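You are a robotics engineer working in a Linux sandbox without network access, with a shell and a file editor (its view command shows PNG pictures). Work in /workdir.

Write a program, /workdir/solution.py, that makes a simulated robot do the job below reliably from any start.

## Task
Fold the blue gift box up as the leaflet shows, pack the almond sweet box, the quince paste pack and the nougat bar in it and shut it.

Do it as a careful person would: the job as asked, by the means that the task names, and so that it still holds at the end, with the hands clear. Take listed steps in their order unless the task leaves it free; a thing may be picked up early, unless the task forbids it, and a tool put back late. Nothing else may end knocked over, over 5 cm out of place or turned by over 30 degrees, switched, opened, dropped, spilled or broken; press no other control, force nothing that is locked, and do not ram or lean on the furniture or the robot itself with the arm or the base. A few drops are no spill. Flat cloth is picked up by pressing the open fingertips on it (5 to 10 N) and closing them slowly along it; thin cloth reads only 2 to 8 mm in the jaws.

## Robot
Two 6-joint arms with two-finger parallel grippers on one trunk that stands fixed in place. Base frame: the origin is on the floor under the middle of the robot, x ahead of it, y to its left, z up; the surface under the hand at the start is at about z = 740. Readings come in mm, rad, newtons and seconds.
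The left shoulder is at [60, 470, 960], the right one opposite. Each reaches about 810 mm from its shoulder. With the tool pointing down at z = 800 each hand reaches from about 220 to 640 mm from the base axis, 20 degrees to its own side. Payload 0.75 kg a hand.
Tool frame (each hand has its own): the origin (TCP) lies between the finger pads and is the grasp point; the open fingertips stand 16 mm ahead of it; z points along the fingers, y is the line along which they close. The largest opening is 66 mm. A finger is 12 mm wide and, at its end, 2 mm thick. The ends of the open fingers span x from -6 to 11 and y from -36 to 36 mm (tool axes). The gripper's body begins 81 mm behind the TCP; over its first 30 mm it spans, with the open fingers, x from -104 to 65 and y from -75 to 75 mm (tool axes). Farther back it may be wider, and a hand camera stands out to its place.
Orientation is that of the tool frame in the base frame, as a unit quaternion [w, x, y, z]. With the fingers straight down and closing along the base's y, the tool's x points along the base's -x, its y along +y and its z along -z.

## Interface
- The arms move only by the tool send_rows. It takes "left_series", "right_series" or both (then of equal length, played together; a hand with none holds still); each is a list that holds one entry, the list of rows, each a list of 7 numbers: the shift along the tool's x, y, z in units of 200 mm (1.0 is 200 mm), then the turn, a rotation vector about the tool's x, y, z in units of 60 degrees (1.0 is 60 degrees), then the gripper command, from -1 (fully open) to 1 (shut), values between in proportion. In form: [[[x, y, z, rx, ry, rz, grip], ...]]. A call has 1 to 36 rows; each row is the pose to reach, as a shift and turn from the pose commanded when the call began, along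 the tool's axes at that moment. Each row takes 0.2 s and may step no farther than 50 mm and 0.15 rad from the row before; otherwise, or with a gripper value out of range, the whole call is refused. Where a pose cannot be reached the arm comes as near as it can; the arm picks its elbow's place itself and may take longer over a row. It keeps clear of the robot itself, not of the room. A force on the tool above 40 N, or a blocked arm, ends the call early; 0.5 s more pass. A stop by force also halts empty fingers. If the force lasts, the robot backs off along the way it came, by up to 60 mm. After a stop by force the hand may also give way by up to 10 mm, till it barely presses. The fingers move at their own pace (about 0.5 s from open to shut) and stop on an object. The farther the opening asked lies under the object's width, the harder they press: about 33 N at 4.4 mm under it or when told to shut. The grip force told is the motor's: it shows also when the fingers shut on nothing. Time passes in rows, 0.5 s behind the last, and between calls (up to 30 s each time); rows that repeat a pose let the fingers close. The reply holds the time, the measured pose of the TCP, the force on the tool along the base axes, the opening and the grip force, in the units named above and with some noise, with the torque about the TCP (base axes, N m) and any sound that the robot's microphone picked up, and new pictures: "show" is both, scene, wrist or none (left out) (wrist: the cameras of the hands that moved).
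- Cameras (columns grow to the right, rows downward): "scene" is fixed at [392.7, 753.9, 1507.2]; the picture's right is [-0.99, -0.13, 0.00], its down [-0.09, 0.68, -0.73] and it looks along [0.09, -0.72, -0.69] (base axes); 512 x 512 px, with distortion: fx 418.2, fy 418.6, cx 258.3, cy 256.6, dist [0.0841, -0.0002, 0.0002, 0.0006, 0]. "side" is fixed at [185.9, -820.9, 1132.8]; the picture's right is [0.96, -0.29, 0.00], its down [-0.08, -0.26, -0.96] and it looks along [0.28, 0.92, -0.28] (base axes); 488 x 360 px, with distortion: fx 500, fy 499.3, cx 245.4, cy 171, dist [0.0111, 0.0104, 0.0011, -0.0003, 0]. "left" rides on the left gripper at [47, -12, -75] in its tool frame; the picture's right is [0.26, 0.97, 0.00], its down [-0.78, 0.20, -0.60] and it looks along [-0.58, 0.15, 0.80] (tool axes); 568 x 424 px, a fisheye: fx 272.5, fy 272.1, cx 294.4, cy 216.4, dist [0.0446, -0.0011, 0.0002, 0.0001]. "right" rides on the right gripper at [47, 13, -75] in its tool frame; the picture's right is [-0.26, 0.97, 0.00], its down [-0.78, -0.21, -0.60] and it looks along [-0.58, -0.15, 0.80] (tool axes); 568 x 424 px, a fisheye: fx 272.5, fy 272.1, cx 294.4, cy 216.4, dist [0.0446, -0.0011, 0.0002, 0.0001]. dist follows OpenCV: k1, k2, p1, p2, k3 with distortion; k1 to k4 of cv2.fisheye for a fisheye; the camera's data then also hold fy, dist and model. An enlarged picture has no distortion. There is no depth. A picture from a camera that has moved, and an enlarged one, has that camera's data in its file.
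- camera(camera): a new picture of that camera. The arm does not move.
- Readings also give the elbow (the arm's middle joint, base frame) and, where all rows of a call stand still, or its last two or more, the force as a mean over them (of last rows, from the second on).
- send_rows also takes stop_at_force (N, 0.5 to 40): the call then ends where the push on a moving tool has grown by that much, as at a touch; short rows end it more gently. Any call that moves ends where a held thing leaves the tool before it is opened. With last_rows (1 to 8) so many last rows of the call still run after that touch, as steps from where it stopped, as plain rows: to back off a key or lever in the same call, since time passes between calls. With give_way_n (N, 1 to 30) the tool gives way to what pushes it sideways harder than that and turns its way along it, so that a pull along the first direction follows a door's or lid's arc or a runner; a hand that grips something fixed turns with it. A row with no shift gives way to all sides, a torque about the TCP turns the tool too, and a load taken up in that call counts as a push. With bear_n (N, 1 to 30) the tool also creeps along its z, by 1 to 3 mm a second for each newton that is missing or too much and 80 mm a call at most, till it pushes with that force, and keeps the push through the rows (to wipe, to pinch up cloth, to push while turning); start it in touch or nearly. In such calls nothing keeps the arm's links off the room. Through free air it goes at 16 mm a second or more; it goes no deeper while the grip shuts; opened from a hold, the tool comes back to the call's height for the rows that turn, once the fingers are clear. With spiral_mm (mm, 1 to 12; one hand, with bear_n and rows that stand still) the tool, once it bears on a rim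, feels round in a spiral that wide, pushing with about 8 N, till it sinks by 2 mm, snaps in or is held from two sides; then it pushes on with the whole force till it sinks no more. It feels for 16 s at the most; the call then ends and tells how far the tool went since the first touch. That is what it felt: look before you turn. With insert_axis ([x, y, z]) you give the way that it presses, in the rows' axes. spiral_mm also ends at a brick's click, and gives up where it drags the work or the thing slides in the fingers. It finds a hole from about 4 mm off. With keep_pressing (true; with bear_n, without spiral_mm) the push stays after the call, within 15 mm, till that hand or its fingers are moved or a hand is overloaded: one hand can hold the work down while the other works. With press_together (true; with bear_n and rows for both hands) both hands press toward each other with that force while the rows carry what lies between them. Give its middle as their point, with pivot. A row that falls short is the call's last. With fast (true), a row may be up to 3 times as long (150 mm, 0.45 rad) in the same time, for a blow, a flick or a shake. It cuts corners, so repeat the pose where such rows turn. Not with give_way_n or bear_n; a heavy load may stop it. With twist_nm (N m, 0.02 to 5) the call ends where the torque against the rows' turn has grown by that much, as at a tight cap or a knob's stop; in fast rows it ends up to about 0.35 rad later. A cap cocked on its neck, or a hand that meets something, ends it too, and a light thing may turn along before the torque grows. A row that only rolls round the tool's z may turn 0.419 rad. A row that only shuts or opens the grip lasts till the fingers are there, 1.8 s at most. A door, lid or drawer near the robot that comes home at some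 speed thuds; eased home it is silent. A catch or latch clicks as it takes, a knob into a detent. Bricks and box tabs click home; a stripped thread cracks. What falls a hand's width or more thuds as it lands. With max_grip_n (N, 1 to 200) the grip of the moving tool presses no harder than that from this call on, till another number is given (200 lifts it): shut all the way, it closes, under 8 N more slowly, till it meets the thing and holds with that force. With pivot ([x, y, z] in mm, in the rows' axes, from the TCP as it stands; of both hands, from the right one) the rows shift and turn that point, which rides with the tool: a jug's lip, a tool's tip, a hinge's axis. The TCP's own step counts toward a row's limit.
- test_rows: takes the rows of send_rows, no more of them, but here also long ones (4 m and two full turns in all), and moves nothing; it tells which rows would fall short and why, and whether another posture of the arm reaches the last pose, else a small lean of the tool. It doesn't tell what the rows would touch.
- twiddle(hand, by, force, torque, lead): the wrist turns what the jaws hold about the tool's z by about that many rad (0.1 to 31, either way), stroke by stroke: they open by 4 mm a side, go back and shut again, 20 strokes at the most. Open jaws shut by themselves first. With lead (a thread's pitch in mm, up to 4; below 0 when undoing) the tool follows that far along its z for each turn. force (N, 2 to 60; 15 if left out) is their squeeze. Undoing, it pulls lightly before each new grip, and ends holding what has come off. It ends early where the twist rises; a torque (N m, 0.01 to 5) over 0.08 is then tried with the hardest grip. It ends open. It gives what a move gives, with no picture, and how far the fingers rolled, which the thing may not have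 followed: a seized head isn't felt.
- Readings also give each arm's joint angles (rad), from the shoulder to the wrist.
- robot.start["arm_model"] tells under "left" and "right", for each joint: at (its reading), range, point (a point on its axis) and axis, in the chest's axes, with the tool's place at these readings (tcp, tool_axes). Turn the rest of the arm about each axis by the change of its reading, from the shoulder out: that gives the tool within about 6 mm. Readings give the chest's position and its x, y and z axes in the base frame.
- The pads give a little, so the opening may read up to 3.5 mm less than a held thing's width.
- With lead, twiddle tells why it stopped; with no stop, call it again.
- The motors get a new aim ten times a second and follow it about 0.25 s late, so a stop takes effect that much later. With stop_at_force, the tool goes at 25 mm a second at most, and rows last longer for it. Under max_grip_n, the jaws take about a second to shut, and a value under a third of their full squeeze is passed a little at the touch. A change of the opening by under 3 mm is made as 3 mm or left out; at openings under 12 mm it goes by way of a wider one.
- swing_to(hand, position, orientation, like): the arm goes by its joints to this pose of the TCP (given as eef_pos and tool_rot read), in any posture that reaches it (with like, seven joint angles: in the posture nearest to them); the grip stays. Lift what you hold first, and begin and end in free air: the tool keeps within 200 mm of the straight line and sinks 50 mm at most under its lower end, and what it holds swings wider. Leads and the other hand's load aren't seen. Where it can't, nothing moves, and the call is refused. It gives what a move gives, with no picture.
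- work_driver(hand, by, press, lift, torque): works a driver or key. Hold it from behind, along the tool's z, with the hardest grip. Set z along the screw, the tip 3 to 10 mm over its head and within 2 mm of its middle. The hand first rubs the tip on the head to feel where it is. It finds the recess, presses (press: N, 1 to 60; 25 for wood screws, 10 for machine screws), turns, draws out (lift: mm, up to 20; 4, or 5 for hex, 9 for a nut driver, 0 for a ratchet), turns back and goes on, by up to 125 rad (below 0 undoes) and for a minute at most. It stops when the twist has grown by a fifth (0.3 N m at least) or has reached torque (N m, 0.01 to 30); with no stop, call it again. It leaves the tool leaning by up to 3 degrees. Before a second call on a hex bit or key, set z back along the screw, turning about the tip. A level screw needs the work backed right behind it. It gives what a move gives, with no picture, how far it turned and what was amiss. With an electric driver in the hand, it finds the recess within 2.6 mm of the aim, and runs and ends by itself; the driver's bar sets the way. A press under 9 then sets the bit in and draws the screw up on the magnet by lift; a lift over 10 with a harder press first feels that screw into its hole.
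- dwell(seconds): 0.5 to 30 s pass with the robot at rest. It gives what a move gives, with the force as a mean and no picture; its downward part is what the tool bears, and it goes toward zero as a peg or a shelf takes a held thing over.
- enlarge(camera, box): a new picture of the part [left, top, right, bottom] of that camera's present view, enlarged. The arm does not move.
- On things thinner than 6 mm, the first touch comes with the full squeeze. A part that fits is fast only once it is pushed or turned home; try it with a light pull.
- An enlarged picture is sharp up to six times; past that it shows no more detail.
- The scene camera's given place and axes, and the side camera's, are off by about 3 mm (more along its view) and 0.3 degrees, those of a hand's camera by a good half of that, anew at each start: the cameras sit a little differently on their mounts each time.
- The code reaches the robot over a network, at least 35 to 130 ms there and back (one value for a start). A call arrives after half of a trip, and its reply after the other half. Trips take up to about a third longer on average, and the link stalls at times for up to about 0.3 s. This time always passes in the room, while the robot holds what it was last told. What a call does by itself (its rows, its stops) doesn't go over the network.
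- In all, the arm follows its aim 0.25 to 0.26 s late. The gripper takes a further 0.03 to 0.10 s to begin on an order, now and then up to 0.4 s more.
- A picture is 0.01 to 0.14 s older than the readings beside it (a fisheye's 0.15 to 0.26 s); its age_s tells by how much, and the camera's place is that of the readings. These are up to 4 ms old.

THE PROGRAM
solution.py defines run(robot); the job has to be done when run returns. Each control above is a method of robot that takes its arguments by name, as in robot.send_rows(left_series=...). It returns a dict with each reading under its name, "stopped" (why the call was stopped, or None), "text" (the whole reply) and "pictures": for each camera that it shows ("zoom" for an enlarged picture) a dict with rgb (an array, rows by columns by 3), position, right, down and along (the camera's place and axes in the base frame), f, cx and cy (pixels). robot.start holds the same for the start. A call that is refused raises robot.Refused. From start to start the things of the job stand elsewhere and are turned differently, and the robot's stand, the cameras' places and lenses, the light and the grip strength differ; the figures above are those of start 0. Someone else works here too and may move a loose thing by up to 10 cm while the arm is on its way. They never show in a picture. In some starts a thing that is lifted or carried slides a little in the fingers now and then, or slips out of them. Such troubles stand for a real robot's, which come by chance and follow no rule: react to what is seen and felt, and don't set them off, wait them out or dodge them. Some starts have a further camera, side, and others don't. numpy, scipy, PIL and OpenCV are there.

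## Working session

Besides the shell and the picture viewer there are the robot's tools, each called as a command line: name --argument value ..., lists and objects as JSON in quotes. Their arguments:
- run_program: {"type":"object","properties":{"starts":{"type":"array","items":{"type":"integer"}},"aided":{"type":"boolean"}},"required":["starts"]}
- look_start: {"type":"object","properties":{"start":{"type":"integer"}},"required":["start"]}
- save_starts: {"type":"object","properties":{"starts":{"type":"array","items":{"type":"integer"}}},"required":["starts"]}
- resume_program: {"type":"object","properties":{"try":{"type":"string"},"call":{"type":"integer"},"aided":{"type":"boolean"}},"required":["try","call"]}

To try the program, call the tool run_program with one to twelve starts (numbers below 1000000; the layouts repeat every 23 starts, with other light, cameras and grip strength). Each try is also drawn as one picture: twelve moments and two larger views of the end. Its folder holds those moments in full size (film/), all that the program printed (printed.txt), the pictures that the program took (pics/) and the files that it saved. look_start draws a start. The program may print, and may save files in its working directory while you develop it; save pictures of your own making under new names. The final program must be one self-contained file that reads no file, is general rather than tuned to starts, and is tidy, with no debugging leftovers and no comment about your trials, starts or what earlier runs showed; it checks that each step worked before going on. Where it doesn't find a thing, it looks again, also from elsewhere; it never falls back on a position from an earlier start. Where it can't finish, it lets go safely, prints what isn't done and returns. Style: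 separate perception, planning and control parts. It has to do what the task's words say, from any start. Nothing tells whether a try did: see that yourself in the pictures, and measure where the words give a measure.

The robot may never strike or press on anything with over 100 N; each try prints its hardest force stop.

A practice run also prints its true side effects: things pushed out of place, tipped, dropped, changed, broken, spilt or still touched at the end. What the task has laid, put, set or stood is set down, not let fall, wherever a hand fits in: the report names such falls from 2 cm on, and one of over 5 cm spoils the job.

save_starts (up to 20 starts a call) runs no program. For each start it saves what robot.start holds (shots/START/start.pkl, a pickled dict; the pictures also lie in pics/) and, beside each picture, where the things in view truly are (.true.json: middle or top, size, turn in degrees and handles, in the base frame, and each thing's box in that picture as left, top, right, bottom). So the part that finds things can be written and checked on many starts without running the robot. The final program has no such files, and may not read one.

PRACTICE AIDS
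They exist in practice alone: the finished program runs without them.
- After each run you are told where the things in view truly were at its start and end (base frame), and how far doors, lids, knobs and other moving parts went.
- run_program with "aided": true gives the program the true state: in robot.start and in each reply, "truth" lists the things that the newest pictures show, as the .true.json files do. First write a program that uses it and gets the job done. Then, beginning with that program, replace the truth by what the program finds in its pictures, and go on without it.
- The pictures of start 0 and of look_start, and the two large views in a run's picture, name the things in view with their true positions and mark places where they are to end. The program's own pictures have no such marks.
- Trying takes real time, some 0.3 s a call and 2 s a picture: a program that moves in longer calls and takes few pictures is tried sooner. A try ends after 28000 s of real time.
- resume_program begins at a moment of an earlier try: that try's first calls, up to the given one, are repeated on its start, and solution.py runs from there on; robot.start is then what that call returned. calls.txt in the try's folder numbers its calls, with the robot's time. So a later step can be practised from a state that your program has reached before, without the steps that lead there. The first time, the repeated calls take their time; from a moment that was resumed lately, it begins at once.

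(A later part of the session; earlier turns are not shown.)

run_program --starts '[106,107,108,109,110,111,112,113,114,115,116,117]'

```text
start 106: the program ran to its end; ended at 1816 s after 841 calls; force stops 0; side effects: none; picture: runs/076_start106/film.png
truly, at the start (base frame, mm): blue gift box middle [313.0, 26.0, 741.0], turned -97.0 degrees; almond sweet box middle [565.0, -273.0, 761.0], turned -92.0 degrees; blue gift box inside top [317.0, 25.0, 743.0], turned -97.0 degrees; quince paste pack middle [478.0, -265.0, 761.0], turned -101.0 degrees; nougat bar middle [398.0, -258.0, 762.0], turned -91.0 degrees; sweets board middle [483.0, -266.0, 746.0], turned -95.0 degrees; blue gift box front wall middle [226.0, 37.0, 741.0], turned to 0.0 degrees (shut 90.0, open 0.0); blue gift box left front ear middle [241.0, 146.0, 741.0], turned to -0.0 degrees (shut 90.0, open 0.0); blue gift box left outer wall middle [329.0, 145.0, 741.0], turned to -0.0 degrees (shut 90.0, open 0.0); blue gift box right lid wing middle [473.0, -96.0, 741.0], turned to 0.0 degrees (shut 90.0, open 0.0); blue gift box back wall middle [400.0, 14.0, 741.0], turned to -0.0 degrees (shut 90.0, open 0.0); blue gift box left wall top middle [333.0, 179.0, 741.0], turned to 0.0 degrees (shut 90.0, open 0.0); blue gift box right inner wall middle [289.0, -162.0, 741.0], turned to 0.0 degrees (shut 90.0, open 0.0); blue gift box right front ear middle [213.0, -72.0, 741.0], turned to -0.0 degrees (shut 90.0, open 0.0); blue gift box right outer wall middle [298.0, -93.0, 741.0], turned to -0.0 degrees (shut 90.0, open 0.0); blue gift box right back ear middle [385.0, -95.0, 741.0], turned to 0.0 degrees (shut 90.0, open 0.0)
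truly, at the end (base frame, mm): blue gift box middle [328.0, 106.0, 741.0], turned -100.0 degrees; almond sweet box middle [327.0, 66.0, 752.0], turned -11.0 degrees; blue gift box inside top [332.0, 105.0, 743.0], turned -100.0 degrees; quince paste pack middle [339.0, 149.0, 752.0], turned -10.0 degrees; nougat bar middle [333.0, 111.0, 753.0], turned -10.0 degrees; blue gift box left wall top middle [343.0, 190.0, 804.0], turned to 92.6 degrees (shut 90.0, open 0.0); blue gift box left front ear middle [312.0, 195.0, 772.0], turned to 89.5 degrees (shut 90.0, open 0.0); blue gift box left outer wall middle [344.0, 193.0, 773.0], turned to 89.6 degrees (shut 90.0, open 0.0); blue gift box left lid wing middle [343.0, 182.0, 780.0], turned to 89.7 degrees (shut 90.0, open 0.0); blue gift box left inner wall middle [343.0, 186.0, 773.0], turned to 86.8 degrees (shut 90.0, open 0.0); blue gift box left back ear middle [374.0, 184.0, 771.0], turned to 89.5 degrees (shut 90.0, open 0.0); sweets board middle [483.0, -266.0, 746.0], turned -95.0 degrees; blue gift box lid middle [329.0, 106.0, 803.0], turned to 90.7 degrees (shut 90.0, open 0.0); blue gift box tuck flap middle [275.0, 116.0, 773.0], turned to 89.0 degrees (shut 90.0, open 0.0); blue gift box front wall middle [272.0, 116.0, 773.0], turned to 89.4 degrees (shut 90.0, open 0.0); blue gift box back wall middle [383.0, 96.0, 773.0], turned to 91.0 degrees (shut 90.0, open 0.0)
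truly, parts that move: blue gift box front wall turns from 90 (shut) to 0 (open) degrees: 0 at the start, 0 to 156.8 on the way, 89.4 at the end; blue gift box left front ear turns from 90 (shut) to 0 (open) degrees: -0 at the start, -64.7 to 156.8 on the way, 89.5 at the end; blue gift box left outer wall turns from 90 (shut) to 0 (open) degrees: -0 at the start, -0.1 to 90.4 on the way, 89.6 at the end; blue gift box right lid wing turns from 90 (shut) to 0 (open) degrees: 0 at the start, -0.7 to 158 on the way, 92.8 at the end; blue gift box back wall turns from 90 (shut) to 0 (open) degrees: -0 at the start, -0.5 to 161.9 on the way, 91 at the end; blue gift box left wall top turns from 90 (shut) to 0 (open) degrees: 0 at the start, -1.6 to 97.8 on the way, 92.6 at the end; blue gift box right inner wall turns from 90 (shut) to 0 (open) degrees: 0 at the start, 0 to 110.2 on the way, 89.2 at the end; blue gift box right front ear turns from 90 (shut) to 0 (open) degrees: -0 at the start, -64.7 to 138.4 on the way, 89.5 at the end
Trying to fold the left ears and outer wall: the box seems to have been moved
Trying to pack the nougat bar: the nougat bar has been moved
The box is folded, packed and shut.

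start 107: the program ran to its end; ended at 2005 s after 910 calls; force stops 0; side effects: none; picture: runs/076_start107/film.png
truly, at the start (base frame, mm): blue gift box middle [306.0, 134.0, 741.0], turned -100.0 degrees; almond sweet box middle [354.0, -319.0, 761.0], turned -175.0 degrees; blue gift box inside top [310.0, 133.0, 743.0], turned -100.0 degrees; quince paste pack middle [351.0, -232.0, 761.0], turned 176.0 degrees; nougat bar middle [349.0, -152.0, 762.0], turned -174.0 degrees; blue gift box right back ear middle [373.0, 11.0, 741.0], turned to 0.0 degrees (shut 90.0, open 0.0); blue gift box back wall middle [393.0, 119.0, 741.0], turned to -0.0 degrees (shut 90.0, open 0.0); blue gift box right outer wall middle [286.0, 16.0, 741.0], turned to -0.0 degrees (shut 90.0, open 0.0); blue gift box right wall top middle [280.0, -19.0, 741.0], turned to 0.0 degrees (shut 90.0, open 0.0); blue gift box right lid wing middle [462.0, 6.0, 741.0], turned to 0.0 degrees (shut 90.0, open 0.0); blue gift box lid middle [478.0, 105.0, 741.0], turned to -0.0 degrees (shut 90.0, open 0.0); blue gift box right inner wall middle [274.0, -52.0, 741.0], turned to 0.0 degrees (shut 90.0, open 0.0); blue gift box right front ear middle [202.0, 40.0, 741.0], turned to -0.0 degrees (shut 90.0, open 0.0); blue gift box front wall middle [220.0, 149.0, 741.0], turned to 0.0 degrees (shut 90.0, open 0.0); blue gift box left back ear middle [410.0, 228.0, 741.0], turned to 0.0 degrees (shut 90.0, open 0.0); blue gift box left outer wall middle [326.0, 252.0, 741.0], turned to -0.0 degrees (shut 90.0, open 0.0)
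truly, at the end (base frame, mm): blue gift box middle [476.0, 57.0, 741.0], turned -119.0 degrees; almond sweet box middle [463.0, 15.0, 752.0], turned -29.0 degrees; blue gift box inside top [479.0, 55.0, 743.0], turned -119.0 degrees; quince paste pack middle [498.0, 99.0, 752.0], turned -28.0 degrees; nougat bar middle [480.0, 59.0, 753.0], turned -29.0 degrees; sweets board middle [351.0, -237.0, 746.0], turned -178.0 degrees; blue gift box tuck flap middle [432.0, 82.0, 875.0], turned to 56.6 degrees (shut 90.0, open 0.0); blue gift box left lid wing middle [512.0, 123.0, 826.0], turned to 95.6 degrees (shut 90.0, open 0.0); blue gift box left front ear middle [490.0, 147.0, 772.0], turned to 89.5 degrees (shut 90.0, open 0.0); blue gift box left wall top middle [517.0, 131.0, 804.0], turned to 92.6 degrees (shut 90.0, open 0.0); blue gift box front wall middle [427.0, 85.0, 773.0], turned to 90.2 degrees (shut 90.0, open 0.0); blue gift box left outer wall middle [519.0, 134.0, 773.0], turned to 89.6 degrees (shut 90.0, open 0.0); blue gift box left inner wall middle [516.0, 128.0, 773.0], turned to 86.8 degrees (shut 90.0, open 0.0); blue gift box lid middle [490.0, 49.0, 843.0], turned to 44.6 degrees (shut 90.0, open 0.0)
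truly, parts that move: blue gift box right back ear turns from 90 (shut) to 0 (open) degrees: 0 at the start, -77.6 to 146.9 on the way, 89.5 at the end; blue gift box back wall turns from 90 (shut) to 0 (open) degrees: -0 at the start, -0.8 to 162.2 on the way, 91.2 at the end; blue gift box right outer wall turns from 90 (shut) to 0 (open) degrees: -0 at the start, -0.1 to 90.3 on the way, 89.6 at the end; blue gift box right wall top turns from 90 (shut) to 0 (open) degrees: 0 at the start, -1.8 to 94.4 on the way, 90.3 at the end; blue gift box right lid wing turns from 90 (shut) to 0 (open) degrees: 0 at the start, -1.9 to 165.7 on the way, 96.6 at the end; blue gift box lid turns from 90 (shut) to 0 (open) degrees: -0 at the start, -59.6 to 77.6 on the way, 44.6 at the end; blue gift box right inner wall turns from 90 (shut) to 0 (open) degrees: 0 at the start, 0 to 110.4 on the way, 89.1 at the end; blue gift box right front ear turns from 90 (shut) to 0 (open) degrees: -0 at the start, -67.8 to 143.2 on the way, 89.5 at the end
Trying to fold the panel 'lid': the box seems to have been moved
Trying to fold the panel 'lid': the tuck flap has slipped out of the jaws
Trying to fold the panel 'lid': the tuck flap has slipped out of the jaws
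Trying to fold the panel 'lid': the tuck flap has slipped out of the jaws
Trying to fold the panel 'lid': the tuck flap has slipped out of the jaws
Stopped: could not fold the panel 'lid'. Not done: shut the lid.

start 108: the program ran to its end; ended at 1789 s after 813 calls; force stops 0; side effects: none; picture: runs/076_start108/film.png
truly, at the start (base frame, mm): blue gift box middle [373.0, 126.0, 741.0], turned -59.0 degrees; almond sweet box middle [386.0, -161.0, 761.0], turned 7.0 degrees; blue gift box inside top [376.0, 128.0, 743.0], turned -59.0 degrees; quince paste pack middle [391.0, -248.0, 761.0], turned -2.0 degrees; nougat bar middle [396.0, -328.0, 762.0], turned 8.0 degrees; sweets board middle [391.0, -243.0, 746.0], turned 4.0 degrees; blue gift box front wall middle [298.0, 81.0, 741.0], turned to 0.0 degrees (shut 90.0, open 0.0); blue gift box right front ear middle [356.0, -13.0, 741.0], turned to -0.0 degrees (shut 90.0, open 0.0); blue gift box right outer wall middle [435.0, 23.0, 741.0], turned to -0.0 degrees (shut 90.0, open 0.0); blue gift box right wall top middle [453.0, -6.0, 741.0], turned to 0.0 degrees (shut 90.0, open 0.0); blue gift box right inner wall middle [471.0, -36.0, 741.0], turned to 0.0 degrees (shut 90.0, open 0.0); blue gift box back wall middle [448.0, 172.0, 741.0], turned to -0.0 degrees (shut 90.0, open 0.0); blue gift box right back ear middle [504.0, 77.0, 741.0], turned to 0.0 degrees (shut 90.0, open 0.0); blue gift box left front ear middle [242.0, 175.0, 741.0], turned to -0.0 degrees (shut 90.0, open 0.0); blue gift box left outer wall middle [311.0, 229.0, 741.0], turned to -0.0 degrees (shut 90.0, open 0.0); blue gift box left wall top middle [293.0, 258.0, 741.0], turned to 0.0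 degrees (shut 90.0, open 0.0)
truly, at the end (base frame, mm): blue gift box middle [330.0, 103.0, 741.0], turned -105.0 degrees; almond sweet box middle [319.0, 65.0, 752.0], turned -15.0 degrees; blue gift box inside top [334.0, 102.0, 743.0], turned -105.0 degrees; quince paste pack middle [346.0, 148.0, 752.0], turned -14.0 degrees; nougat bar middle [333.0, 108.0, 753.0], turned 165.0 degrees; blue gift box left wall top middle [353.0, 185.0, 804.0], turned to 92.5 degrees (shut 90.0, open 0.0); blue gift box left front ear middle [322.0, 193.0, 772.0], turned to 89.5 degrees (shut 90.0, open 0.0); blue gift box left outer wall middle [353.0, 188.0, 773.0], turned to 89.6 degrees (shut 90.0, open 0.0); sweets board middle [391.0, -243.0, 746.0], turned 4.0 degrees; blue gift box left lid wing middle [351.0, 176.0, 779.0], turned to 92.8 degrees (shut 90.0, open 0.0); blue gift box left inner wall middle [352.0, 181.0, 773.0], turned to 86.8 degrees (shut 90.0, open 0.0); blue gift box left back ear middle [382.0, 177.0, 771.0], turned to 89.5 degrees (shut 90.0, open 0.0); blue gift box lid middle [330.0, 103.0, 802.0], turned to 91.3 degrees (shut 90.0, open 0.0); blue gift box front wall middle [275.0, 118.0, 773.0], turned to 89.3 degrees (shut 90.0, open 0.0); blue gift box tuck flap middle [278.0, 117.0, 772.0], turned to 88.3 degrees (shut 90.0, open 0.0); blue gift box back wall middle [384.0, 88.0, 773.0], turned to 91.1 degrees (shut 90.0, open 0.0)
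truly, parts that move: blue gift box front wall turns from 90 (shut) to 0 (open) degrees: 0 at the start, 0 to 155.1 on the way, 89.3 at the end; blue gift box right front ear turns from 90 (shut) to 0 (open) degrees: -0 at the start, -59.1 to 148.2 on the way, 89.5 at the end; blue gift box right outer wall turns from 90 (shut) to 0 (open) degrees: -0 at the start, -0.1 to 91.8 on the way, 89.6 at the end; blue gift box right wall top turns from 90 (shut) to 0 (open) degrees: 0 at the start, -1.9 to 94.7 on the way, 90.5 at the end; blue gift box right inner wall turns from 90 (shut) to 0 (open) degrees: 0 at the start, 0 to 111.1 on the way, 88.9 at the end; blue gift box back wall turns from 90 (shut) to 0 (open) degrees: -0 at the start, -0.2 to 158.3 on the way, 91.1 at the end; blue gift box right back ear turns from 90 (shut) to 0 (open) degrees: 0 at the start, -64.5 to 150.4 on the way, 89.5 at the end; blue gift box left front ear turns from 90 (shut) to 0 (open) degrees: -0 at the start, -59.1 to 154.8 on the way, 89.5 at the end
The box is folded, packed and shut.

start 109: the program ran to its end; ended at 1569 s after 729 calls; force stops 0; side effects: none; picture: runs/076_start109/film.png
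truly, at the start (base frame, mm): blue gift box middle [379.0, 237.0, 741.0], turned -80.0 degrees; almond sweet box middle [492.0, -142.0, 761.0], turned -53.0 degrees; blue gift box inside top [383.0, 238.0, 743.0], turned -80.0 degrees; quince paste pack middle [420.0, -190.0, 761.0], turned -62.0 degrees; nougat bar middle [353.0, -235.0, 762.0], turned -52.0 degrees; blue gift box right front ear middle [312.0, 114.0, 741.0], turned to -0.0 degrees (shut 90.0, open 0.0); blue gift box front wall middle [292.0, 223.0, 741.0], turned to 0.0 degrees (shut 90.0, open 0.0); blue gift box right outer wall middle [399.0, 119.0, 741.0], turned to -0.0 degrees (shut 90.0, open 0.0); blue gift box right wall top middle [405.0, 84.0, 741.0], turned to 0.0 degrees (shut 90.0, open 0.0); blue gift box right inner wall middle [410.0, 51.0, 741.0], turned to 0.0 degrees (shut 90.0, open 0.0); blue gift box right back ear middle [483.0, 143.0, 741.0], turned to 0.0 degrees (shut 90.0, open 0.0); sweets board middle [424.0, -187.0, 746.0], turned -56.0 degrees; blue gift box back wall middle [466.0, 252.0, 741.0], turned to -0.0 degrees (shut 90.0, open 0.0); blue gift box left front ear middle [275.0, 331.0, 741.0], turned to -0.0 degrees (shut 90.0, open 0.0); blue gift box left outer wall middle [359.0, 355.0, 741.0], turned to -0.0 degrees (shut 90.0, open 0.0); blue gift box left wall top middle [353.0, 390.0, 741.0], turned to 0.0 degrees (shut 90.0, open 0.0)
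truly, at the end (base frame, mm): blue gift box middle [336.0, 110.0, 741.0], turned -103.0 degrees; almond sweet box middle [330.0, 70.0, 752.0], turned -14.0 degrees; blue gift box inside top [340.0, 109.0, 743.0], turned -103.0 degrees; quince paste pack middle [355.0, 157.0, 752.0], turned -14.0 degrees; nougat bar middle [340.0, 115.0, 753.0], turned -14.0 degrees; blue gift box left wall top middle [356.0, 193.0, 804.0], turned to 92.9 degrees (shut 90.0, open 0.0); blue gift box left front ear middle [325.0, 200.0, 772.0], turned to 89.5 degrees (shut 90.0, open 0.0); blue gift box left outer wall middle [357.0, 196.0, 773.0], turned to 89.6 degrees (shut 90.0, open 0.0); blue gift box left lid wing middle [354.0, 183.0, 780.0], turned to 94.5 degrees (shut 90.0, open 0.0); blue gift box left inner wall middle [355.0, 189.0, 773.0], turned to 86.4 degrees (shut 90.0, open 0.0); blue gift box left back ear middle [386.0, 185.0, 771.0], turned to 89.5 degrees (shut 90.0, open 0.0); blue gift box lid middle [337.0, 110.0, 804.0], turned to 90.0 degrees (shut 90.0, open 0.0); sweets board middle [424.0, -187.0, 746.0], turned -56.0 degrees; blue gift box tuck flap middle [284.0, 122.0, 775.0], turned to 89.6 degrees (shut 90.0, open 0.0); blue gift box front wall middle [281.0, 123.0, 773.0], turned to 89.4 degrees (shut 90.0, open 0.0); blue gift box back wall middle [391.0, 97.0, 773.0], turned to 91.0 degrees (shut 90.0, open 0.0)
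truly, parts that move: blue gift box right front ear turns from 90 (shut) to 0 (open) degrees: -0 at the start, -61.7 to 143.8 on the way, 89.5 at the end; blue gift box front wall turns from 90 (shut) to 0 (open) degrees: 0 at the start, 0 to 155.9 on the way, 89.4 at the end; blue gift box right outer wall turns from 90 (shut) to 0 (open) degrees: -0 at the start, -0.1 to 91 on the way, 89.6 at the end; blue gift box right wall top turns from 90 (shut) to 0 (open) degrees: 0 at the start, -1.2 to 94.1 on the way, 90.6 at the end; blue gift box right inner wall turns from 90 (shut) to 0 (open) degrees: 0 at the start, 0 to 111.2 on the way, 88.8 at the end; blue gift box right back ear turns from 90 (shut) to 0 (open) degrees: 0 at the start, -77.3 to 152.4 on the way, 89.5 at the end; blue gift box back wall turns from 90 (shut) to 0 (open) degrees: -0 at the start, -0.6 to 162.1 on the way, 91 at the end; blue gift box left front ear turns from 90 (shut) to 0 (open) degrees: -0 at the start, -61.7 to 153.9 on the way, 89.5 at the end
The box is folded, packed and shut.

start 110: the program ran to its end; ended at 1523 s after 712 calls; force stops 0; side effects: none; picture: runs/076_start110/film.png
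truly, at the start (base frame, mm): blue gift box middle [346.0, 144.0, 741.0], turned -87.0 degrees; almond sweet box middle [467.0, -165.0, 761.0], turned 55.0 degrees; blue gift box inside top [350.0, 145.0, 743.0], turned -87.0 degrees; quince paste pack middle [535.0, -219.0, 761.0], turned 46.0 degrees; nougat bar middle [598.0, -268.0, 762.0], turned 56.0 degrees; blue gift box right front ear middle [264.0, 30.0, 741.0], turned to -0.0 degrees (shut 90.0, open 0.0); blue gift box front wall middle [258.0, 140.0, 741.0], turned to 0.0 degrees (shut 90.0, open 0.0); blue gift box right outer wall middle [351.0, 24.0, 741.0], turned to -0.0 degrees (shut 90.0, open 0.0); blue gift box right wall top middle [353.0, -10.0, 741.0], turned to 0.0 degrees (shut 90.0, open 0.0); blue gift box right inner wall middle [354.0, -45.0, 741.0], turned to 0.0 degrees (shut 90.0, open 0.0); blue gift box left front ear middle [254.0, 250.0, 741.0], turned to -0.0 degrees (shut 90.0, open 0.0); blue gift box right back ear middle [437.0, 39.0, 741.0], turned to 0.0 degrees (shut 90.0, open 0.0); blue gift box back wall middle [434.0, 148.0, 741.0], turned to -0.0 degrees (shut 90.0, open 0.0); sweets board middle [531.0, -215.0, 746.0], turned 52.0 degrees; blue gift box left outer wall middle [340.0, 264.0, 741.0], turned to -0.0 degrees (shut 90.0, open 0.0); blue gift box left wall top middle [338.0, 299.0, 741.0], turned to 0.0 degrees (shut 90.0, open 0.0)
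truly, at the end (base frame, mm): blue gift box middle [332.0, 112.0, 741.0], turned -39.0 degrees; almond sweet box middle [363.0, 90.0, 752.0], turned 51.0 degrees; blue gift box inside top [334.0, 115.0, 743.0], turned -39.0 degrees; quince paste pack middle [300.0, 141.0, 752.0], turned 52.0 degrees; nougat bar middle [598.0, -268.0, 762.0], turned 56.0 degrees; blue gift box left lid wing middle [309.0, 242.0, 852.0], turned to 0.2 degrees (shut 90.0, open 0.0); blue gift box tuck flap middle [411.0, 208.0, 924.0], turned to 9.9 degrees (shut 90.0, open 0.0); blue gift box lid middle [386.0, 178.0, 851.0], turned to -30.7 degrees (shut 90.0, open 0.0); blue gift box left wall top middle [266.0, 166.0, 804.0], turned to 93.1 degrees (shut 90.0, open 0.0); blue gift box left back ear middle [286.0, 191.0, 772.0], turned to 89.5 degrees (shut 90.0, open 0.0); blue gift box left outer wall middle [263.0, 168.0, 773.0], turned to 89.6 degrees (shut 90.0, open 0.0); blue gift box left inner wall middle [269.0, 164.0, 773.0], turned to 86.2 degrees (shut 90.0, open 0.0); blue gift box back wall middle [368.0, 156.0, 773.0], turned to 89.4 degrees (shut 90.0, open 0.0); blue gift box left front ear middle [246.0, 142.0, 772.0], turned to 89.5 degrees (shut 90.0, open 0.0); blue gift box right lid wing middle [464.0, 115.0, 852.0], turned to 0.1 degrees (shut 90.0, open 0.0); sweets board middle [531.0, -215.0, 746.0], turned 52.0 degrees
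truly, parts that move: blue gift box right front ear turns from 90 (shut) to 0 (open) degrees: -0 at the start, -66.5 to 144.1 on the way, 89.5 at the end; blue gift box front wall turns from 90 (shut) to 0 (open) degrees: 0 at the start, 0 to 157.4 on the way, 90.1 at the end; blue gift box right outer wall turns from 90 (shut) to 0 (open) degrees: -0 at the start, -0.2 to 90.9 on the way, 89.6 at the end; blue gift box right wall top turns from 90 (shut) to 0 (open) degrees: 0 at the start, -1.7 to 91 on the way, 88.8 at the end; blue gift box right inner wall turns from 90 (shut) to 0 (open) degrees: 0 at the start, 0 to 110 on the way, 90.6 at the end; blue gift box left front ear turns from 90 (shut) to 0 (open) degrees: -0 at the start, -66.5 to 150.2 on the way, 89.5 at the end; blue gift box right back ear turns from 90 (shut) to 0 (open) degrees: 0 at the start, -76.4 to 150.9 on the way, 89.5 at the end; blue gift box back wall turns from 90 (shut) to 0 (open) degrees: -0 at the start, -0.4 to 161.8 on the way, 89.4 at the end
Trying to pack the nougat bar: the nougat bar has been moved
Trying to pack the nougat bar: the nougat bar has been moved
Trying to pack the nougat bar: the nougat bar has been moved
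Trying to pack the nougat bar: the nougat bar has been moved
Trying to pack the nougat bar: the nougat bar has been moved
Stopped: could not pack the nougat bar. Not done: pack the sweets, fold the lid's wings and tuck flap, shut the lid.

start 111: the program ran to its end; ended at 1639 s after 739 calls; force stops 0; side effects: none; picture: runs/076_start111/film.png
truly, at the start (base frame, mm): blue gift box middle [354.0, 156.0, 741.0], turned -83.0 degrees; almond sweet box middle [466.0, -239.0, 761.0], turned -103.0 degrees; blue gift box inside top [358.0, 157.0, 743.0], turned -83.0 degrees; quince paste pack middle [382.0, -215.0, 761.0], turned -112.0 degrees; nougat bar middle [305.0, -193.0, 762.0], turned -102.0 degrees; blue gift box back wall middle [442.0, 167.0, 741.0], turned to -0.0 degrees (shut 90.0, open 0.0); blue gift box right back ear middle [454.0, 58.0, 741.0], turned to 0.0 degrees (shut 90.0, open 0.0); blue gift box right outer wall middle [369.0, 37.0, 741.0], turned to -0.0 degrees (shut 90.0, open 0.0); blue gift box front wall middle [267.0, 145.0, 741.0], turned to 0.0 degrees (shut 90.0, open 0.0); blue gift box left back ear middle [427.0, 276.0, 741.0], turned to 0.0 degrees (shut 90.0, open 0.0); blue gift box lid middle [527.0, 178.0, 741.0], turned to -0.0 degrees (shut 90.0, open 0.0); blue gift box left outer wall middle [339.0, 275.0, 741.0], turned to -0.0 degrees (shut 90.0, open 0.0); blue gift box right wall top middle [373.0, 3.0, 741.0], turned to 0.0 degrees (shut 90.0, open 0.0); blue gift box right front ear middle [282.0, 36.0, 741.0], turned to -0.0 degrees (shut 90.0, open 0.0); blue gift box right lid wing middle [540.0, 78.0, 741.0], turned to 0.0 degrees (shut 90.0, open 0.0); blue gift box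 left wall top middle [335.0, 310.0, 741.0], turned to 0.0 degrees (shut 90.0, open 0.0)
truly, at the end (base frame, mm): blue gift box middle [321.0, 105.0, 741.0], turned -105.0 degrees; almond sweet box middle [314.0, 65.0, 752.0], turned -13.0 degrees; blue gift box inside top [325.0, 104.0, 743.0], turned -105.0 degrees; quince paste pack middle [339.0, 148.0, 752.0], turned -14.0 degrees; nougat bar middle [325.0, 108.0, 753.0], turned -15.0 degrees; blue gift box left wall top middle [343.0, 188.0, 804.0], turned to 93.0 degrees (shut 90.0, open 0.0); blue gift box left front ear middle [312.0, 196.0, 772.0], turned to 89.5 degrees (shut 90.0, open 0.0); blue gift box left outer wall middle [344.0, 191.0, 773.0], turned to 89.6 degrees (shut 90.0, open 0.0); blue gift box left lid wing middle [342.0, 180.0, 779.0], turned to 89.0 degrees (shut 90.0, open 0.0); blue gift box left inner wall middle [342.0, 184.0, 773.0], turned to 86.4 degrees (shut 90.0, open 0.0); blue gift box left back ear middle [373.0, 180.0, 771.0], turned to 89.5 degrees (shut 90.0, open 0.0); sweets board middle [387.0, -216.0, 746.0], turned -106.0 degrees; blue gift box lid middle [321.0, 105.0, 802.0], turned to 91.4 degrees (shut 90.0, open 0.0); blue gift box front wall middle [266.0, 120.0, 773.0], turned to 89.4 degrees (shut 90.0, open 0.0); blue gift box tuck flap middle [269.0, 119.0, 772.0], turned to 88.2 degrees (shut 90.0, open 0.0); blue gift box back wall middle [375.0, 91.0, 773.0], turned to 91.0 degrees (shut 90.0, open 0.0)
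truly, parts that move: blue gift box back wall turns from 90 (shut) to 0 (open) degrees: -0 at the start, -0.2 to 161.7 on the way, 91 at the end; blue gift box right back ear turns from 90 (shut) to 0 (open) degrees: 0 at the start, -76.2 to 151.2 on the way, 89.5 at the end; blue gift box right outer wall turns from 90 (shut) to 0 (open) degrees: -0 at the start, -0.1 to 91.2 on the way, 89.6 at the end; blue gift box front wall turns from 90 (shut) to 0 (open) degrees: 0 at the start, 0 to 153.7 on the way, 89.4 at the end; blue gift box left back ear turns from 90 (shut) to 0 (open) degrees: 0 at the start, -76.2 to 136.8 on the way, 89.5 at the end; blue gift box lid turns from 90 (shut) to 0 (open) degrees: -0 at the start, -58.4 to 91.4 on the way, 91.4 at the end; blue gift box left outer wall turns from 90 (shut) to 0 (open) degrees: -0 at the start, -0.1 to 90.3 on the way, 89.6 at the end; blue gift box right wall top turns from 90 (shut) to 0 (open) degrees: 0 at the start, -2 to 94 on the way, 90.6 at the end
Trying to pack the quince paste pack: the quince paste pack has been moved
The box is folded, packed and shut.

start 112: the program ran to its end; ended at 1729 s after 768 calls; force stops 0; side effects: none; picture: runs/076_start112/film.png
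truly, at the start (base frame, mm): blue gift box middle [385.0, 37.0, 741.0], turned -26.0 degrees; almond sweet box middle [477.0, -306.0, 761.0], turned -105.0 degrees; blue gift box inside top [387.0, 41.0, 743.0], turned -26.0 degrees; quince paste pack middle [394.0, -280.0, 761.0], turned -114.0 degrees; nougat bar middle [318.0, -255.0, 762.0], turned -104.0 degrees; sweets board middle [399.0, -281.0, 746.0], turned -108.0 degrees; blue gift box left front ear middle [248.0, 8.0, 741.0], turned to -0.0 degrees (shut 90.0, open 0.0); blue gift box front wall middle [347.0, -41.0, 741.0], turned to 0.0 degrees (shut 90.0, open 0.0); blue gift box left outer wall middle [278.0, 90.0, 741.0], turned to -0.0 degrees (shut 90.0, open 0.0); blue gift box left wall top middle [246.0, 106.0, 741.0], turned to -0.0 degrees (shut 90.0, open 0.0); blue gift box left inner wall middle [216.0, 121.0, 741.0], turned to -0.0 degrees (shut 90.0, open 0.0); blue gift box left back ear middle [325.0, 164.0, 741.0], turned to 0.0 degrees (shut 90.0, open 0.0); blue gift box back wall middle [424.0, 117.0, 741.0], turned to -0.0 degrees (shut 90.0, open 0.0); blue gift box right front ear middle [446.0, -89.0, 741.0], turned to -0.0 degrees (shut 90.0, open 0.0); blue gift box right outer wall middle [493.0, -16.0, 741.0], turned to -0.0 degrees (shut 90.0, open 0.0); blue gift box right wall top middle [524.0, -31.0, 741.0], turned to 0.0 degrees (shut 90.0, open 0.0)
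truly, at the end (base frame, mm): blue gift box middle [328.0, 116.0, 741.0], turned -102.0 degrees; almond sweet box middle [324.0, 71.0, 752.0], turned -12.0 degrees; blue gift box inside top [332.0, 115.0, 743.0], turned -102.0 degrees; quince paste pack middle [338.0, 163.0, 752.0], turned -12.0 degrees; nougat bar middle [332.0, 118.0, 753.0], turned -12.0 degrees; blue gift box left wall top middle [346.0, 199.0, 804.0], turned to 93.2 degrees (shut 90.0, open 0.0); sweets board middle [398.0, -281.0, 746.0], turned -108.0 degrees; blue gift box left front ear middle [315.0, 206.0, 772.0], turned to 89.5 degrees (shut 90.0, open 0.0); blue gift box left outer wall middle [347.0, 202.0, 773.0], turned to 89.6 degrees (shut 90.0, open 0.0); blue gift box left lid wing middle [345.0, 190.0, 780.0], turned to 91.3 degrees (shut 90.0, open 0.0); blue gift box left inner wall middle [345.0, 195.0, 773.0], turned to 86.2 degrees (shut 90.0, open 0.0); blue gift box left back ear middle [376.0, 192.0, 771.0], turned to 89.5 degrees (shut 90.0, open 0.0); blue gift box lid middle [328.0, 116.0, 803.0], turned to 90.8 degrees (shut 90.0, open 0.0); blue gift box front wall middle [272.0, 128.0, 773.0], turned to 89.4 degrees (shut 90.0, open 0.0); blue gift box tuck flap middle [275.0, 127.0, 773.0], turned to 88.8 degrees (shut 90.0, open 0.0); blue gift box back wall middle [383.0, 104.0, 773.0], turned to 91.0 degrees (shut 90.0, open 0.0)
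truly, parts that move: blue gift box left front ear turns from 90 (shut) to 0 (open) degrees: -0 at the start, -70.5 to 151 on the way, 89.5 at the end; blue gift box front wall turns from 90 (shut) to 0 (open) degrees: 0 at the start, 0 to 158.6 on the way, 89.4 at the end; blue gift box left outer wall turns from 90 (shut) to 0 (open) degrees: -0 at the start, -0.1 to 90.4 on the way, 89.6 at the end; blue gift box left wall top turns from 90 (shut) to 0 (open) degrees: -0 at the start, -1.1 to 98 on the way, 93.2 at the end; blue gift box left inner wall turns from 90 (shut) to 0 (open) degrees: -0 at the start, -0 to 103.8 on the way, 86.2 at the end; blue gift box left back ear turns from 90 (shut) to 0 (open) degrees: 0 at the start, -76.7 to 142.3 on the way, 89.5 at the end; blue gift box back wall turns from 90 (shut) to 0 (open) degrees: -0 at the start, -0.5 to 161.9 on the way, 91 at the end; blue gift box right front ear turns from 90 (shut) to 0 (open) degrees: -0 at the start, -70.5 to 139.9 on the way, 89.5 at the end
The box is folded, packed and shut.

start 113: the program ran to its end; ended at 1758 s after 800 calls; force stops 0; side effects: none; picture: runs/076_start113/film.png
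truly, at the start (base frame, mm): blue gift box middle [316.0, 221.0, 741.0], turned -122.0 degrees; almond sweet box middle [503.0, -137.0, 761.0], turned -74.0 degrees; blue gift box inside top [320.0, 219.0, 743.0], turned -122.0 degrees; quince paste pack middle [418.0, -156.0, 761.0], turned -83.0 degrees; nougat bar middle [340.0, -174.0, 762.0], turned -73.0 degrees; sweets board middle [423.0, -155.0, 746.0], turned -77.0 degrees; blue gift box right lid wing middle [412.0, 43.0, 741.0], turned to 0.0 degrees (shut 90.0, open 0.0); blue gift box right outer wall middle [253.0, 118.0, 741.0], turned to -0.0 degrees (shut 90.0, open 0.0); blue gift box right wall top middle [235.0, 89.0, 741.0], turned to 0.0 degrees (shut 90.0, open 0.0); blue gift box right inner wall middle [217.0, 60.0, 741.0], turned to 0.0 degrees (shut 90.0, open 0.0); blue gift box right back ear middle [332.0, 82.0, 741.0], turned to 0.0 degrees (shut 90.0, open 0.0); blue gift box right front ear middle [185.0, 173.0, 741.0], turned to -0.0 degrees (shut 90.0, open 0.0); blue gift box back wall middle [391.0, 174.0, 741.0], turned to -0.0 degrees (shut 90.0, open 0.0); blue gift box front wall middle [242.0, 267.0, 741.0], turned to 0.0 degrees (shut 90.0, open 0.0); blue gift box tuck flap middle [535.0, 86.0, 741.0], turned to -0.0 degrees (shut 90.0, open 0.0); blue gift box lid middle [465.0, 129.0, 741.0], turned to -0.0 degrees (shut 90.0, open 0.0)
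truly, at the end (base frame, mm): blue gift box middle [333.0, 111.0, 741.0], turned -105.0 degrees; almond sweet box middle [327.0, 72.0, 752.0], turned -13.0 degrees; blue gift box inside top [337.0, 110.0, 743.0], turned -105.0 degrees; quince paste pack middle [346.0, 154.0, 752.0], turned -15.0 degrees; nougat bar middle [339.0, 113.0, 753.0], turned -14.0 degrees; blue gift box left wall top middle [354.0, 194.0, 804.0], turned to 93.0 degrees (shut 90.0, open 0.0); blue gift box left front ear middle [323.0, 202.0, 772.0], turned to 89.5 degrees (shut 90.0, open 0.0); blue gift box left outer wall middle [355.0, 197.0, 773.0], turned to 89.6 degrees (shut 90.0, open 0.0); blue gift box left lid wing middle [353.0, 184.0, 779.0], turned to 93.6 degrees (shut 90.0, open 0.0); blue gift box left inner wall middle [353.0, 190.0, 773.0], turned to 86.3 degrees (shut 90.0, open 0.0); blue gift box left back ear middle [384.0, 186.0, 771.0], turned to 89.5 degrees (shut 90.0, open 0.0); blue gift box lid middle [333.0, 111.0, 802.0], turned to 91.4 degrees (shut 90.0, open 0.0); blue gift box front wall middle [278.0, 126.0, 773.0], turned to 89.4 degrees (shut 90.0, open 0.0); blue gift box tuck flap middle [281.0, 125.0, 772.0], turned to 88.2 degrees (shut 90.0, open 0.0); sweets board middle [423.0, -155.0, 746.0], turned -77.0 degrees; blue gift box back wall middle [387.0, 97.0, 773.0], turned to 91.0 degrees (shut 90.0, open 0.0)
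truly, parts that move: blue gift box right lid wing turns from 90 (shut) to 0 (open) degrees: 0 at the start, -1.1 to 158.2 on the way, 90.1 at the end; blue gift box right outer wall turns from 90 (shut) to 0 (open) degrees: -0 at the start, -0.1 to 90.8 on the way, 89.6 at the end; blue gift box right wall top turns from 90 (shut) to 0 (open) degrees: 0 at the start, -1.7 to 94.9 on the way, 90.6 at the end; blue gift box right inner wall turns from 90 (shut) to 0 (open) degrees: 0 at the start, 0 to 110.1 on the way, 88.7 at the end; blue gift box right back ear turns from 90 (shut) to 0 (open) degrees: 0 at the start, -77 to 152.8 on the way, 89.5 at the end; blue gift box right front ear turns from 90 (shut) to 0 (open) degrees: -0 at the start, -59.3 to 142.6 on the way, 89.5 at the end; blue gift box back wall turns from 90 (shut) to 0 (open) degrees: -0 at the start, -0.1 to 162 on the way, 91 at the end; blue gift box front wall turns from 90 (shut) to 0 (open) degrees: 0 at the start, 0 to 155.1 on the way, 89.4 at the end
The box is folded, packed and shut.

start 114: the program ran to its end; ended at 1605 s after 756 calls; force stops 0; side effects: none; picture: runs/076_start114/film.png
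truly, at the start (base frame, mm): blue gift box middle [345.0, 209.0, 741.0], turned -53.0 degrees; almond sweet box middle [324.0, -103.0, 761.0], turned 75.0 degrees; blue gift box inside top [348.0, 211.0, 743.0], turned -53.0 degrees; quince paste pack middle [406.0, -130.0, 761.0], turned 66.0 degrees; nougat bar middle [482.0, -155.0, 762.0], turned 76.0 degrees; sweets board middle [401.0, -128.0, 746.0], turned 72.0 degrees; blue gift box right front ear middle [342.0, 69.0, 741.0], turned to -0.0 degrees (shut 90.0, open 0.0); blue gift box right inner wall middle [459.0, 58.0, 741.0], turned to 0.0 degrees (shut 90.0, open 0.0); blue gift box right wall top middle [438.0, 86.0, 741.0], turned to 0.0 degrees (shut 90.0, open 0.0); blue gift box front wall middle [275.0, 156.0, 741.0], turned to 0.0 degrees (shut 90.0, open 0.0); blue gift box right outer wall middle [417.0, 113.0, 741.0], turned to -0.0 degrees (shut 90.0, open 0.0); blue gift box back wall middle [415.0, 262.0, 741.0], turned to -0.0 degrees (shut 90.0, open 0.0); blue gift box left front ear middle [209.0, 244.0, 741.0], turned to -0.0 degrees (shut 90.0, open 0.0); blue gift box left outer wall middle [272.0, 305.0, 741.0], turned to -0.0 degrees (shut 90.0, open 0.0); blue gift box right back ear middle [480.0, 174.0, 741.0], turned to 0.0 degrees (shut 90.0, open 0.0); blue gift box left wall top middle [251.0, 332.0, 741.0], turned to 0.0 degrees (shut 90.0, open 0.0)
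truly, at the end (base frame, mm): blue gift box middle [333.0, 103.0, 741.0], turned -102.0 degrees; almond sweet box middle [331.0, 67.0, 752.0], turned 168.0 degrees; blue gift box inside top [337.0, 102.0, 743.0], turned -102.0 degrees; quince paste pack middle [345.0, 145.0, 752.0], turned -11.0 degrees; nougat bar middle [340.0, 105.0, 753.0], turned -12.0 degrees; blue gift box left wall top middle [351.0, 186.0, 804.0], turned to 93.5 degrees (shut 90.0, open 0.0); blue gift box left front ear middle [320.0, 193.0, 772.0], turned to 89.5 degrees (shut 90.0, open 0.0); blue gift box left outer wall middle [352.0, 189.0, 773.0], turned to 89.6 degrees (shut 90.0, open 0.0); blue gift box left lid wing middle [349.0, 177.0, 781.0], turned to 93.8 degrees (shut 90.0, open 0.0); blue gift box left inner wall middle [350.0, 182.0, 773.0], turned to 85.9 degrees (shut 90.0, open 0.0); blue gift box left back ear middle [381.0, 180.0, 771.0], turned to 89.5 degrees (shut 90.0, open 0.0); blue gift box lid middle [334.0, 103.0, 804.0], turned to 89.2 degrees (shut 90.0, open 0.0); blue gift box tuck flap middle [280.0, 114.0, 776.0], turned to 90.4 degrees (shut 90.0, open 0.0); blue gift box front wall middle [278.0, 115.0, 773.0], turned to 89.4 degrees (shut 90.0, open 0.0); blue gift box back wall middle [388.0, 91.0, 773.0], turned to 91.0 degrees (shut 90.0, open 0.0); sweets board middle [401.0, -128.0, 746.0], turned 72.0 degrees
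truly, parts that move: blue gift box right front ear turns from 90 (shut) to 0 (open) degrees: -0 at the start, -57.1 to 135.4 on the way, 89.5 at the end; blue gift box right inner wall turns from 90 (shut) to 0 (open) degrees: 0 at the start, 0 to 111.4 on the way, 87.7 at the end; blue gift box right wall top turns from 90 (shut) to 0 (open) degrees: 0 at the start, -2 to 94.9 on the way, 91.7 at the end; blue gift box front wall turns from 90 (shut) to 0 (open) degrees: 0 at the start, 0 to 154.5 on the way, 89.4 at the end; blue gift box right outer wall turns from 90 (shut) to 0 (open) degrees: -0 at the start, -0.2 to 90.3 on the way, 89.6 at the end; blue gift box back wall turns from 90 (shut) to 0 (open) degrees: -0 at the start, -0.9 to 161.7 on the way, 91 at the end; blue gift box left front ear turns from 90 (shut) to 0 (open) degrees: -0 at the start, -57.1 to 149.8 on the way, 89.5 at the end; blue gift box left outer wall turns from 90 (shut) to 0 (open) degrees: -0 at the start, -0.1 to 90.3 on the way, 89.6 at the end
The box is folded, packed and shut.

start 115: the program ran to its end; ended at 1773 s after 823 calls; force stops 0; side effects: none; picture: runs/076_start115/film.png
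truly, at the start (base frame, mm): blue gift box middle [377.0, 130.0, 741.0], turned -90.0 degrees; almond sweet box middle [588.0, -241.0, 761.0], turned -126.0 degrees; blue gift box inside top [381.0, 130.0, 743.0], turned -90.0 degrees; quince paste pack middle [520.0, -187.0, 761.0], turned -135.0 degrees; nougat bar middle [457.0, -137.0, 762.0], turned -125.0 degrees; blue gift box front wall middle [289.0, 129.0, 741.0], turned to 0.0 degrees (shut 90.0, open 0.0); blue gift box right front ear middle [291.0, 19.0, 741.0], turned to -0.0 degrees (shut 90.0, open 0.0); blue gift box right outer wall middle [378.0, 10.0, 741.0], turned to -0.0 degrees (shut 90.0, open 0.0); blue gift box back wall middle [465.0, 131.0, 741.0], turned to -0.0 degrees (shut 90.0, open 0.0); blue gift box left front ear middle [289.0, 239.0, 741.0], turned to -0.0 degrees (shut 90.0, open 0.0); blue gift box right wall top middle [378.0, -25.0, 741.0], turned to 0.0 degrees (shut 90.0, open 0.0); blue gift box left outer wall middle [376.0, 250.0, 741.0], turned to -0.0 degrees (shut 90.0, open 0.0); blue gift box right back ear middle [464.0, 21.0, 741.0], turned to 0.0 degrees (shut 90.0, open 0.0); blue gift box right inner wall middle [378.0, -59.0, 741.0], turned to 0.0 degrees (shut 90.0, open 0.0); blue gift box left wall top middle [375.0, 285.0, 741.0], turned to 0.0 degrees (shut 90.0, open 0.0); blue gift box left back ear middle [462.0, 241.0, 741.0], turned to 0.0 degrees (shut 90.0, open 0.0)
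truly, at the end (base frame, mm): blue gift box middle [329.0, 107.0, 741.0], turned -104.0 degrees; almond sweet box middle [324.0, 67.0, 752.0], turned 166.0 degrees; blue gift box inside top [332.0, 106.0, 743.0], turned -104.0 degrees; quince paste pack middle [346.0, 150.0, 752.0], turned 166.0 degrees; nougat bar middle [332.0, 111.0, 753.0], turned 166.0 degrees; blue gift box left wall top middle [349.0, 190.0, 804.0], turned to 92.9 degrees (shut 90.0, open 0.0); blue gift box left front ear middle [319.0, 198.0, 772.0], turned to 89.5 degrees (shut 90.0, open 0.0); blue gift box left outer wall middle [350.0, 193.0, 773.0], turned to 89.6 degrees (shut 90.0, open 0.0); blue gift box left lid wing middle [348.0, 181.0, 779.0], turned to 92.0 degrees (shut 90.0, open 0.0); blue gift box left inner wall middle [348.0, 186.0, 773.0], turned to 86.4 degrees (shut 90.0, open 0.0); blue gift box left back ear middle [379.0, 182.0, 771.0], turned to 89.5 degrees (shut 90.0, open 0.0); blue gift box lid middle [329.0, 107.0, 802.0], turned to 91.3 degrees (shut 90.0, open 0.0); blue gift box front wall middle [273.0, 121.0, 773.0], turned to 89.3 degrees (shut 90.0, open 0.0); blue gift box tuck flap middle [276.0, 121.0, 772.0], turned to 88.3 degrees (shut 90.0, open 0.0); blue gift box back wall middle [383.0, 94.0, 773.0], turned to 91.1 degrees (shut 90.0, open 0.0); sweets board middle [524.0, -190.0, 746.0], turned -129.0 degrees
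truly, parts that move: blue gift box front wall turns from 90 (shut) to 0 (open) degrees: 0 at the start, 0 to 154.1 on the way, 89.3 at the end; blue gift box right front ear turns from 90 (shut) to 0 (open) degrees: -0 at the start, -55.7 to 146.7 on the way, 89.5 at the end; blue gift box right outer wall turns from 90 (shut) to 0 (open) degrees: -0 at the start, -0.1 to 92.1 on the way, 89.6 at the end; blue gift box back wall turns from 90 (shut) to 0 (open) degrees: -0 at the start, -0.2 to 161.9 on the way, 91.1 at the end; blue gift box left front ear turns from 90 (shut) to 0 (open) degrees: -0 at the start, -55.7 to 152 on the way, 89.5 at the end; blue gift box right wall top turns from 90 (shut) to 0 (open) degrees: 0 at the start, -1.3 to 94.1 on the way, 89.5 at the end; blue gift box left outer wall turns from 90 (shut) to 0 (open) degrees: -0 at the start, -0.1 to 90.4 on the way, 89.6 at the end; blue gift box right back ear turns from 90 (shut) to 0 (open) degrees: 0 at the start, -76.6 to 154.1 on the way, 89.5 at the end
Trying to pack the almond sweet box: the almond sweet box has been moved
The box is folded, packed and shut.

start 116: the program ran to its end; ended at 1750 s after 803 calls; force stops 0; side effects: none; picture: runs/076_start116/film.png
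truly, at the start (base frame, mm): blue gift box middle [344.0, 244.0, 741.0], turned -80.0 degrees; almond sweet box middle [403.0, -191.0, 761.0], turned 134.0 degrees; blue gift box inside top [348.0, 245.0, 743.0], turned -80.0 degrees; quince paste pack middle [469.0, -134.0, 761.0], turned 125.0 degrees; nougat bar middle [529.0, -81.0, 762.0], turned 135.0 degrees; blue gift box right inner wall middle [376.0, 58.0, 741.0], turned to 0.0 degrees (shut 90.0, open 0.0); sweets board middle [465.0, -137.0, 746.0], turned 131.0 degrees; blue gift box right wall top middle [370.0, 92.0, 741.0], turned to 0.0 degrees (shut 90.0, open 0.0); blue gift box right outer wall middle [364.0, 126.0, 741.0], turned to -0.0 degrees (shut 90.0, open 0.0); blue gift box back wall middle [431.0, 259.0, 741.0], turned to -0.0 degrees (shut 90.0, open 0.0); blue gift box right back ear middle [448.0, 150.0, 741.0], turned to 0.0 degrees (shut 90.0, open 0.0); blue gift box front wall middle [258.0, 229.0, 741.0], turned to 0.0 degrees (shut 90.0, open 0.0); blue gift box right front ear middle [277.0, 121.0, 741.0], turned to -0.0 degrees (shut 90.0, open 0.0); blue gift box right lid wing middle [533.0, 175.0, 741.0], turned to 0.0 degrees (shut 90.0, open 0.0); blue gift box lid middle [516.0, 274.0, 741.0], turned to -0.0 degrees (shut 90.0, open 0.0); blue gift box left outer wall middle [324.0, 362.0, 741.0], turned to -0.0 degrees (shut 90.0, open 0.0)
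truly, at the end (base frame, mm): blue gift box middle [346.0, 103.0, 741.0], turned -100.0 degrees; almond sweet box middle [346.0, 65.0, 752.0], turned -9.0 degrees; blue gift box inside top [350.0, 103.0, 743.0], turned -100.0 degrees; quince paste pack middle [358.0, 146.0, 752.0], turned -9.0 degrees; nougat bar middle [353.0, 105.0, 753.0], turned 171.0 degrees; blue gift box left wall top middle [360.0, 187.0, 804.0], turned to 93.2 degrees (shut 90.0, open 0.0); blue gift box left front ear middle [329.0, 193.0, 772.0], turned to 89.5 degrees (shut 90.0, open 0.0); blue gift box left outer wall middle [361.0, 191.0, 773.0], turned to 89.6 degrees (shut 90.0, open 0.0); blue gift box left lid wing middle [360.0, 178.0, 779.0], turned to 93.3 degrees (shut 90.0, open 0.0); blue gift box left inner wall middle [360.0, 184.0, 773.0], turned to 86.1 degrees (shut 90.0, open 0.0); blue gift box left back ear middle [391.0, 182.0, 771.0], turned to 89.5 degrees (shut 90.0, open 0.0); blue gift box lid middle [346.0, 103.0, 802.0], turned to 91.2 degrees (shut 90.0, open 0.0); blue gift box front wall middle [290.0, 113.0, 773.0], turned to 89.2 degrees (shut 90.0, open 0.0); blue gift box tuck flap middle [293.0, 112.0, 772.0], turned to 88.4 degrees (shut 90.0, open 0.0); blue gift box back wall middle [401.0, 94.0, 773.0], turned to 91.2 degrees (shut 90.0, open 0.0); sweets board middle [465.0, -137.0, 746.0], turned 131.0 degrees
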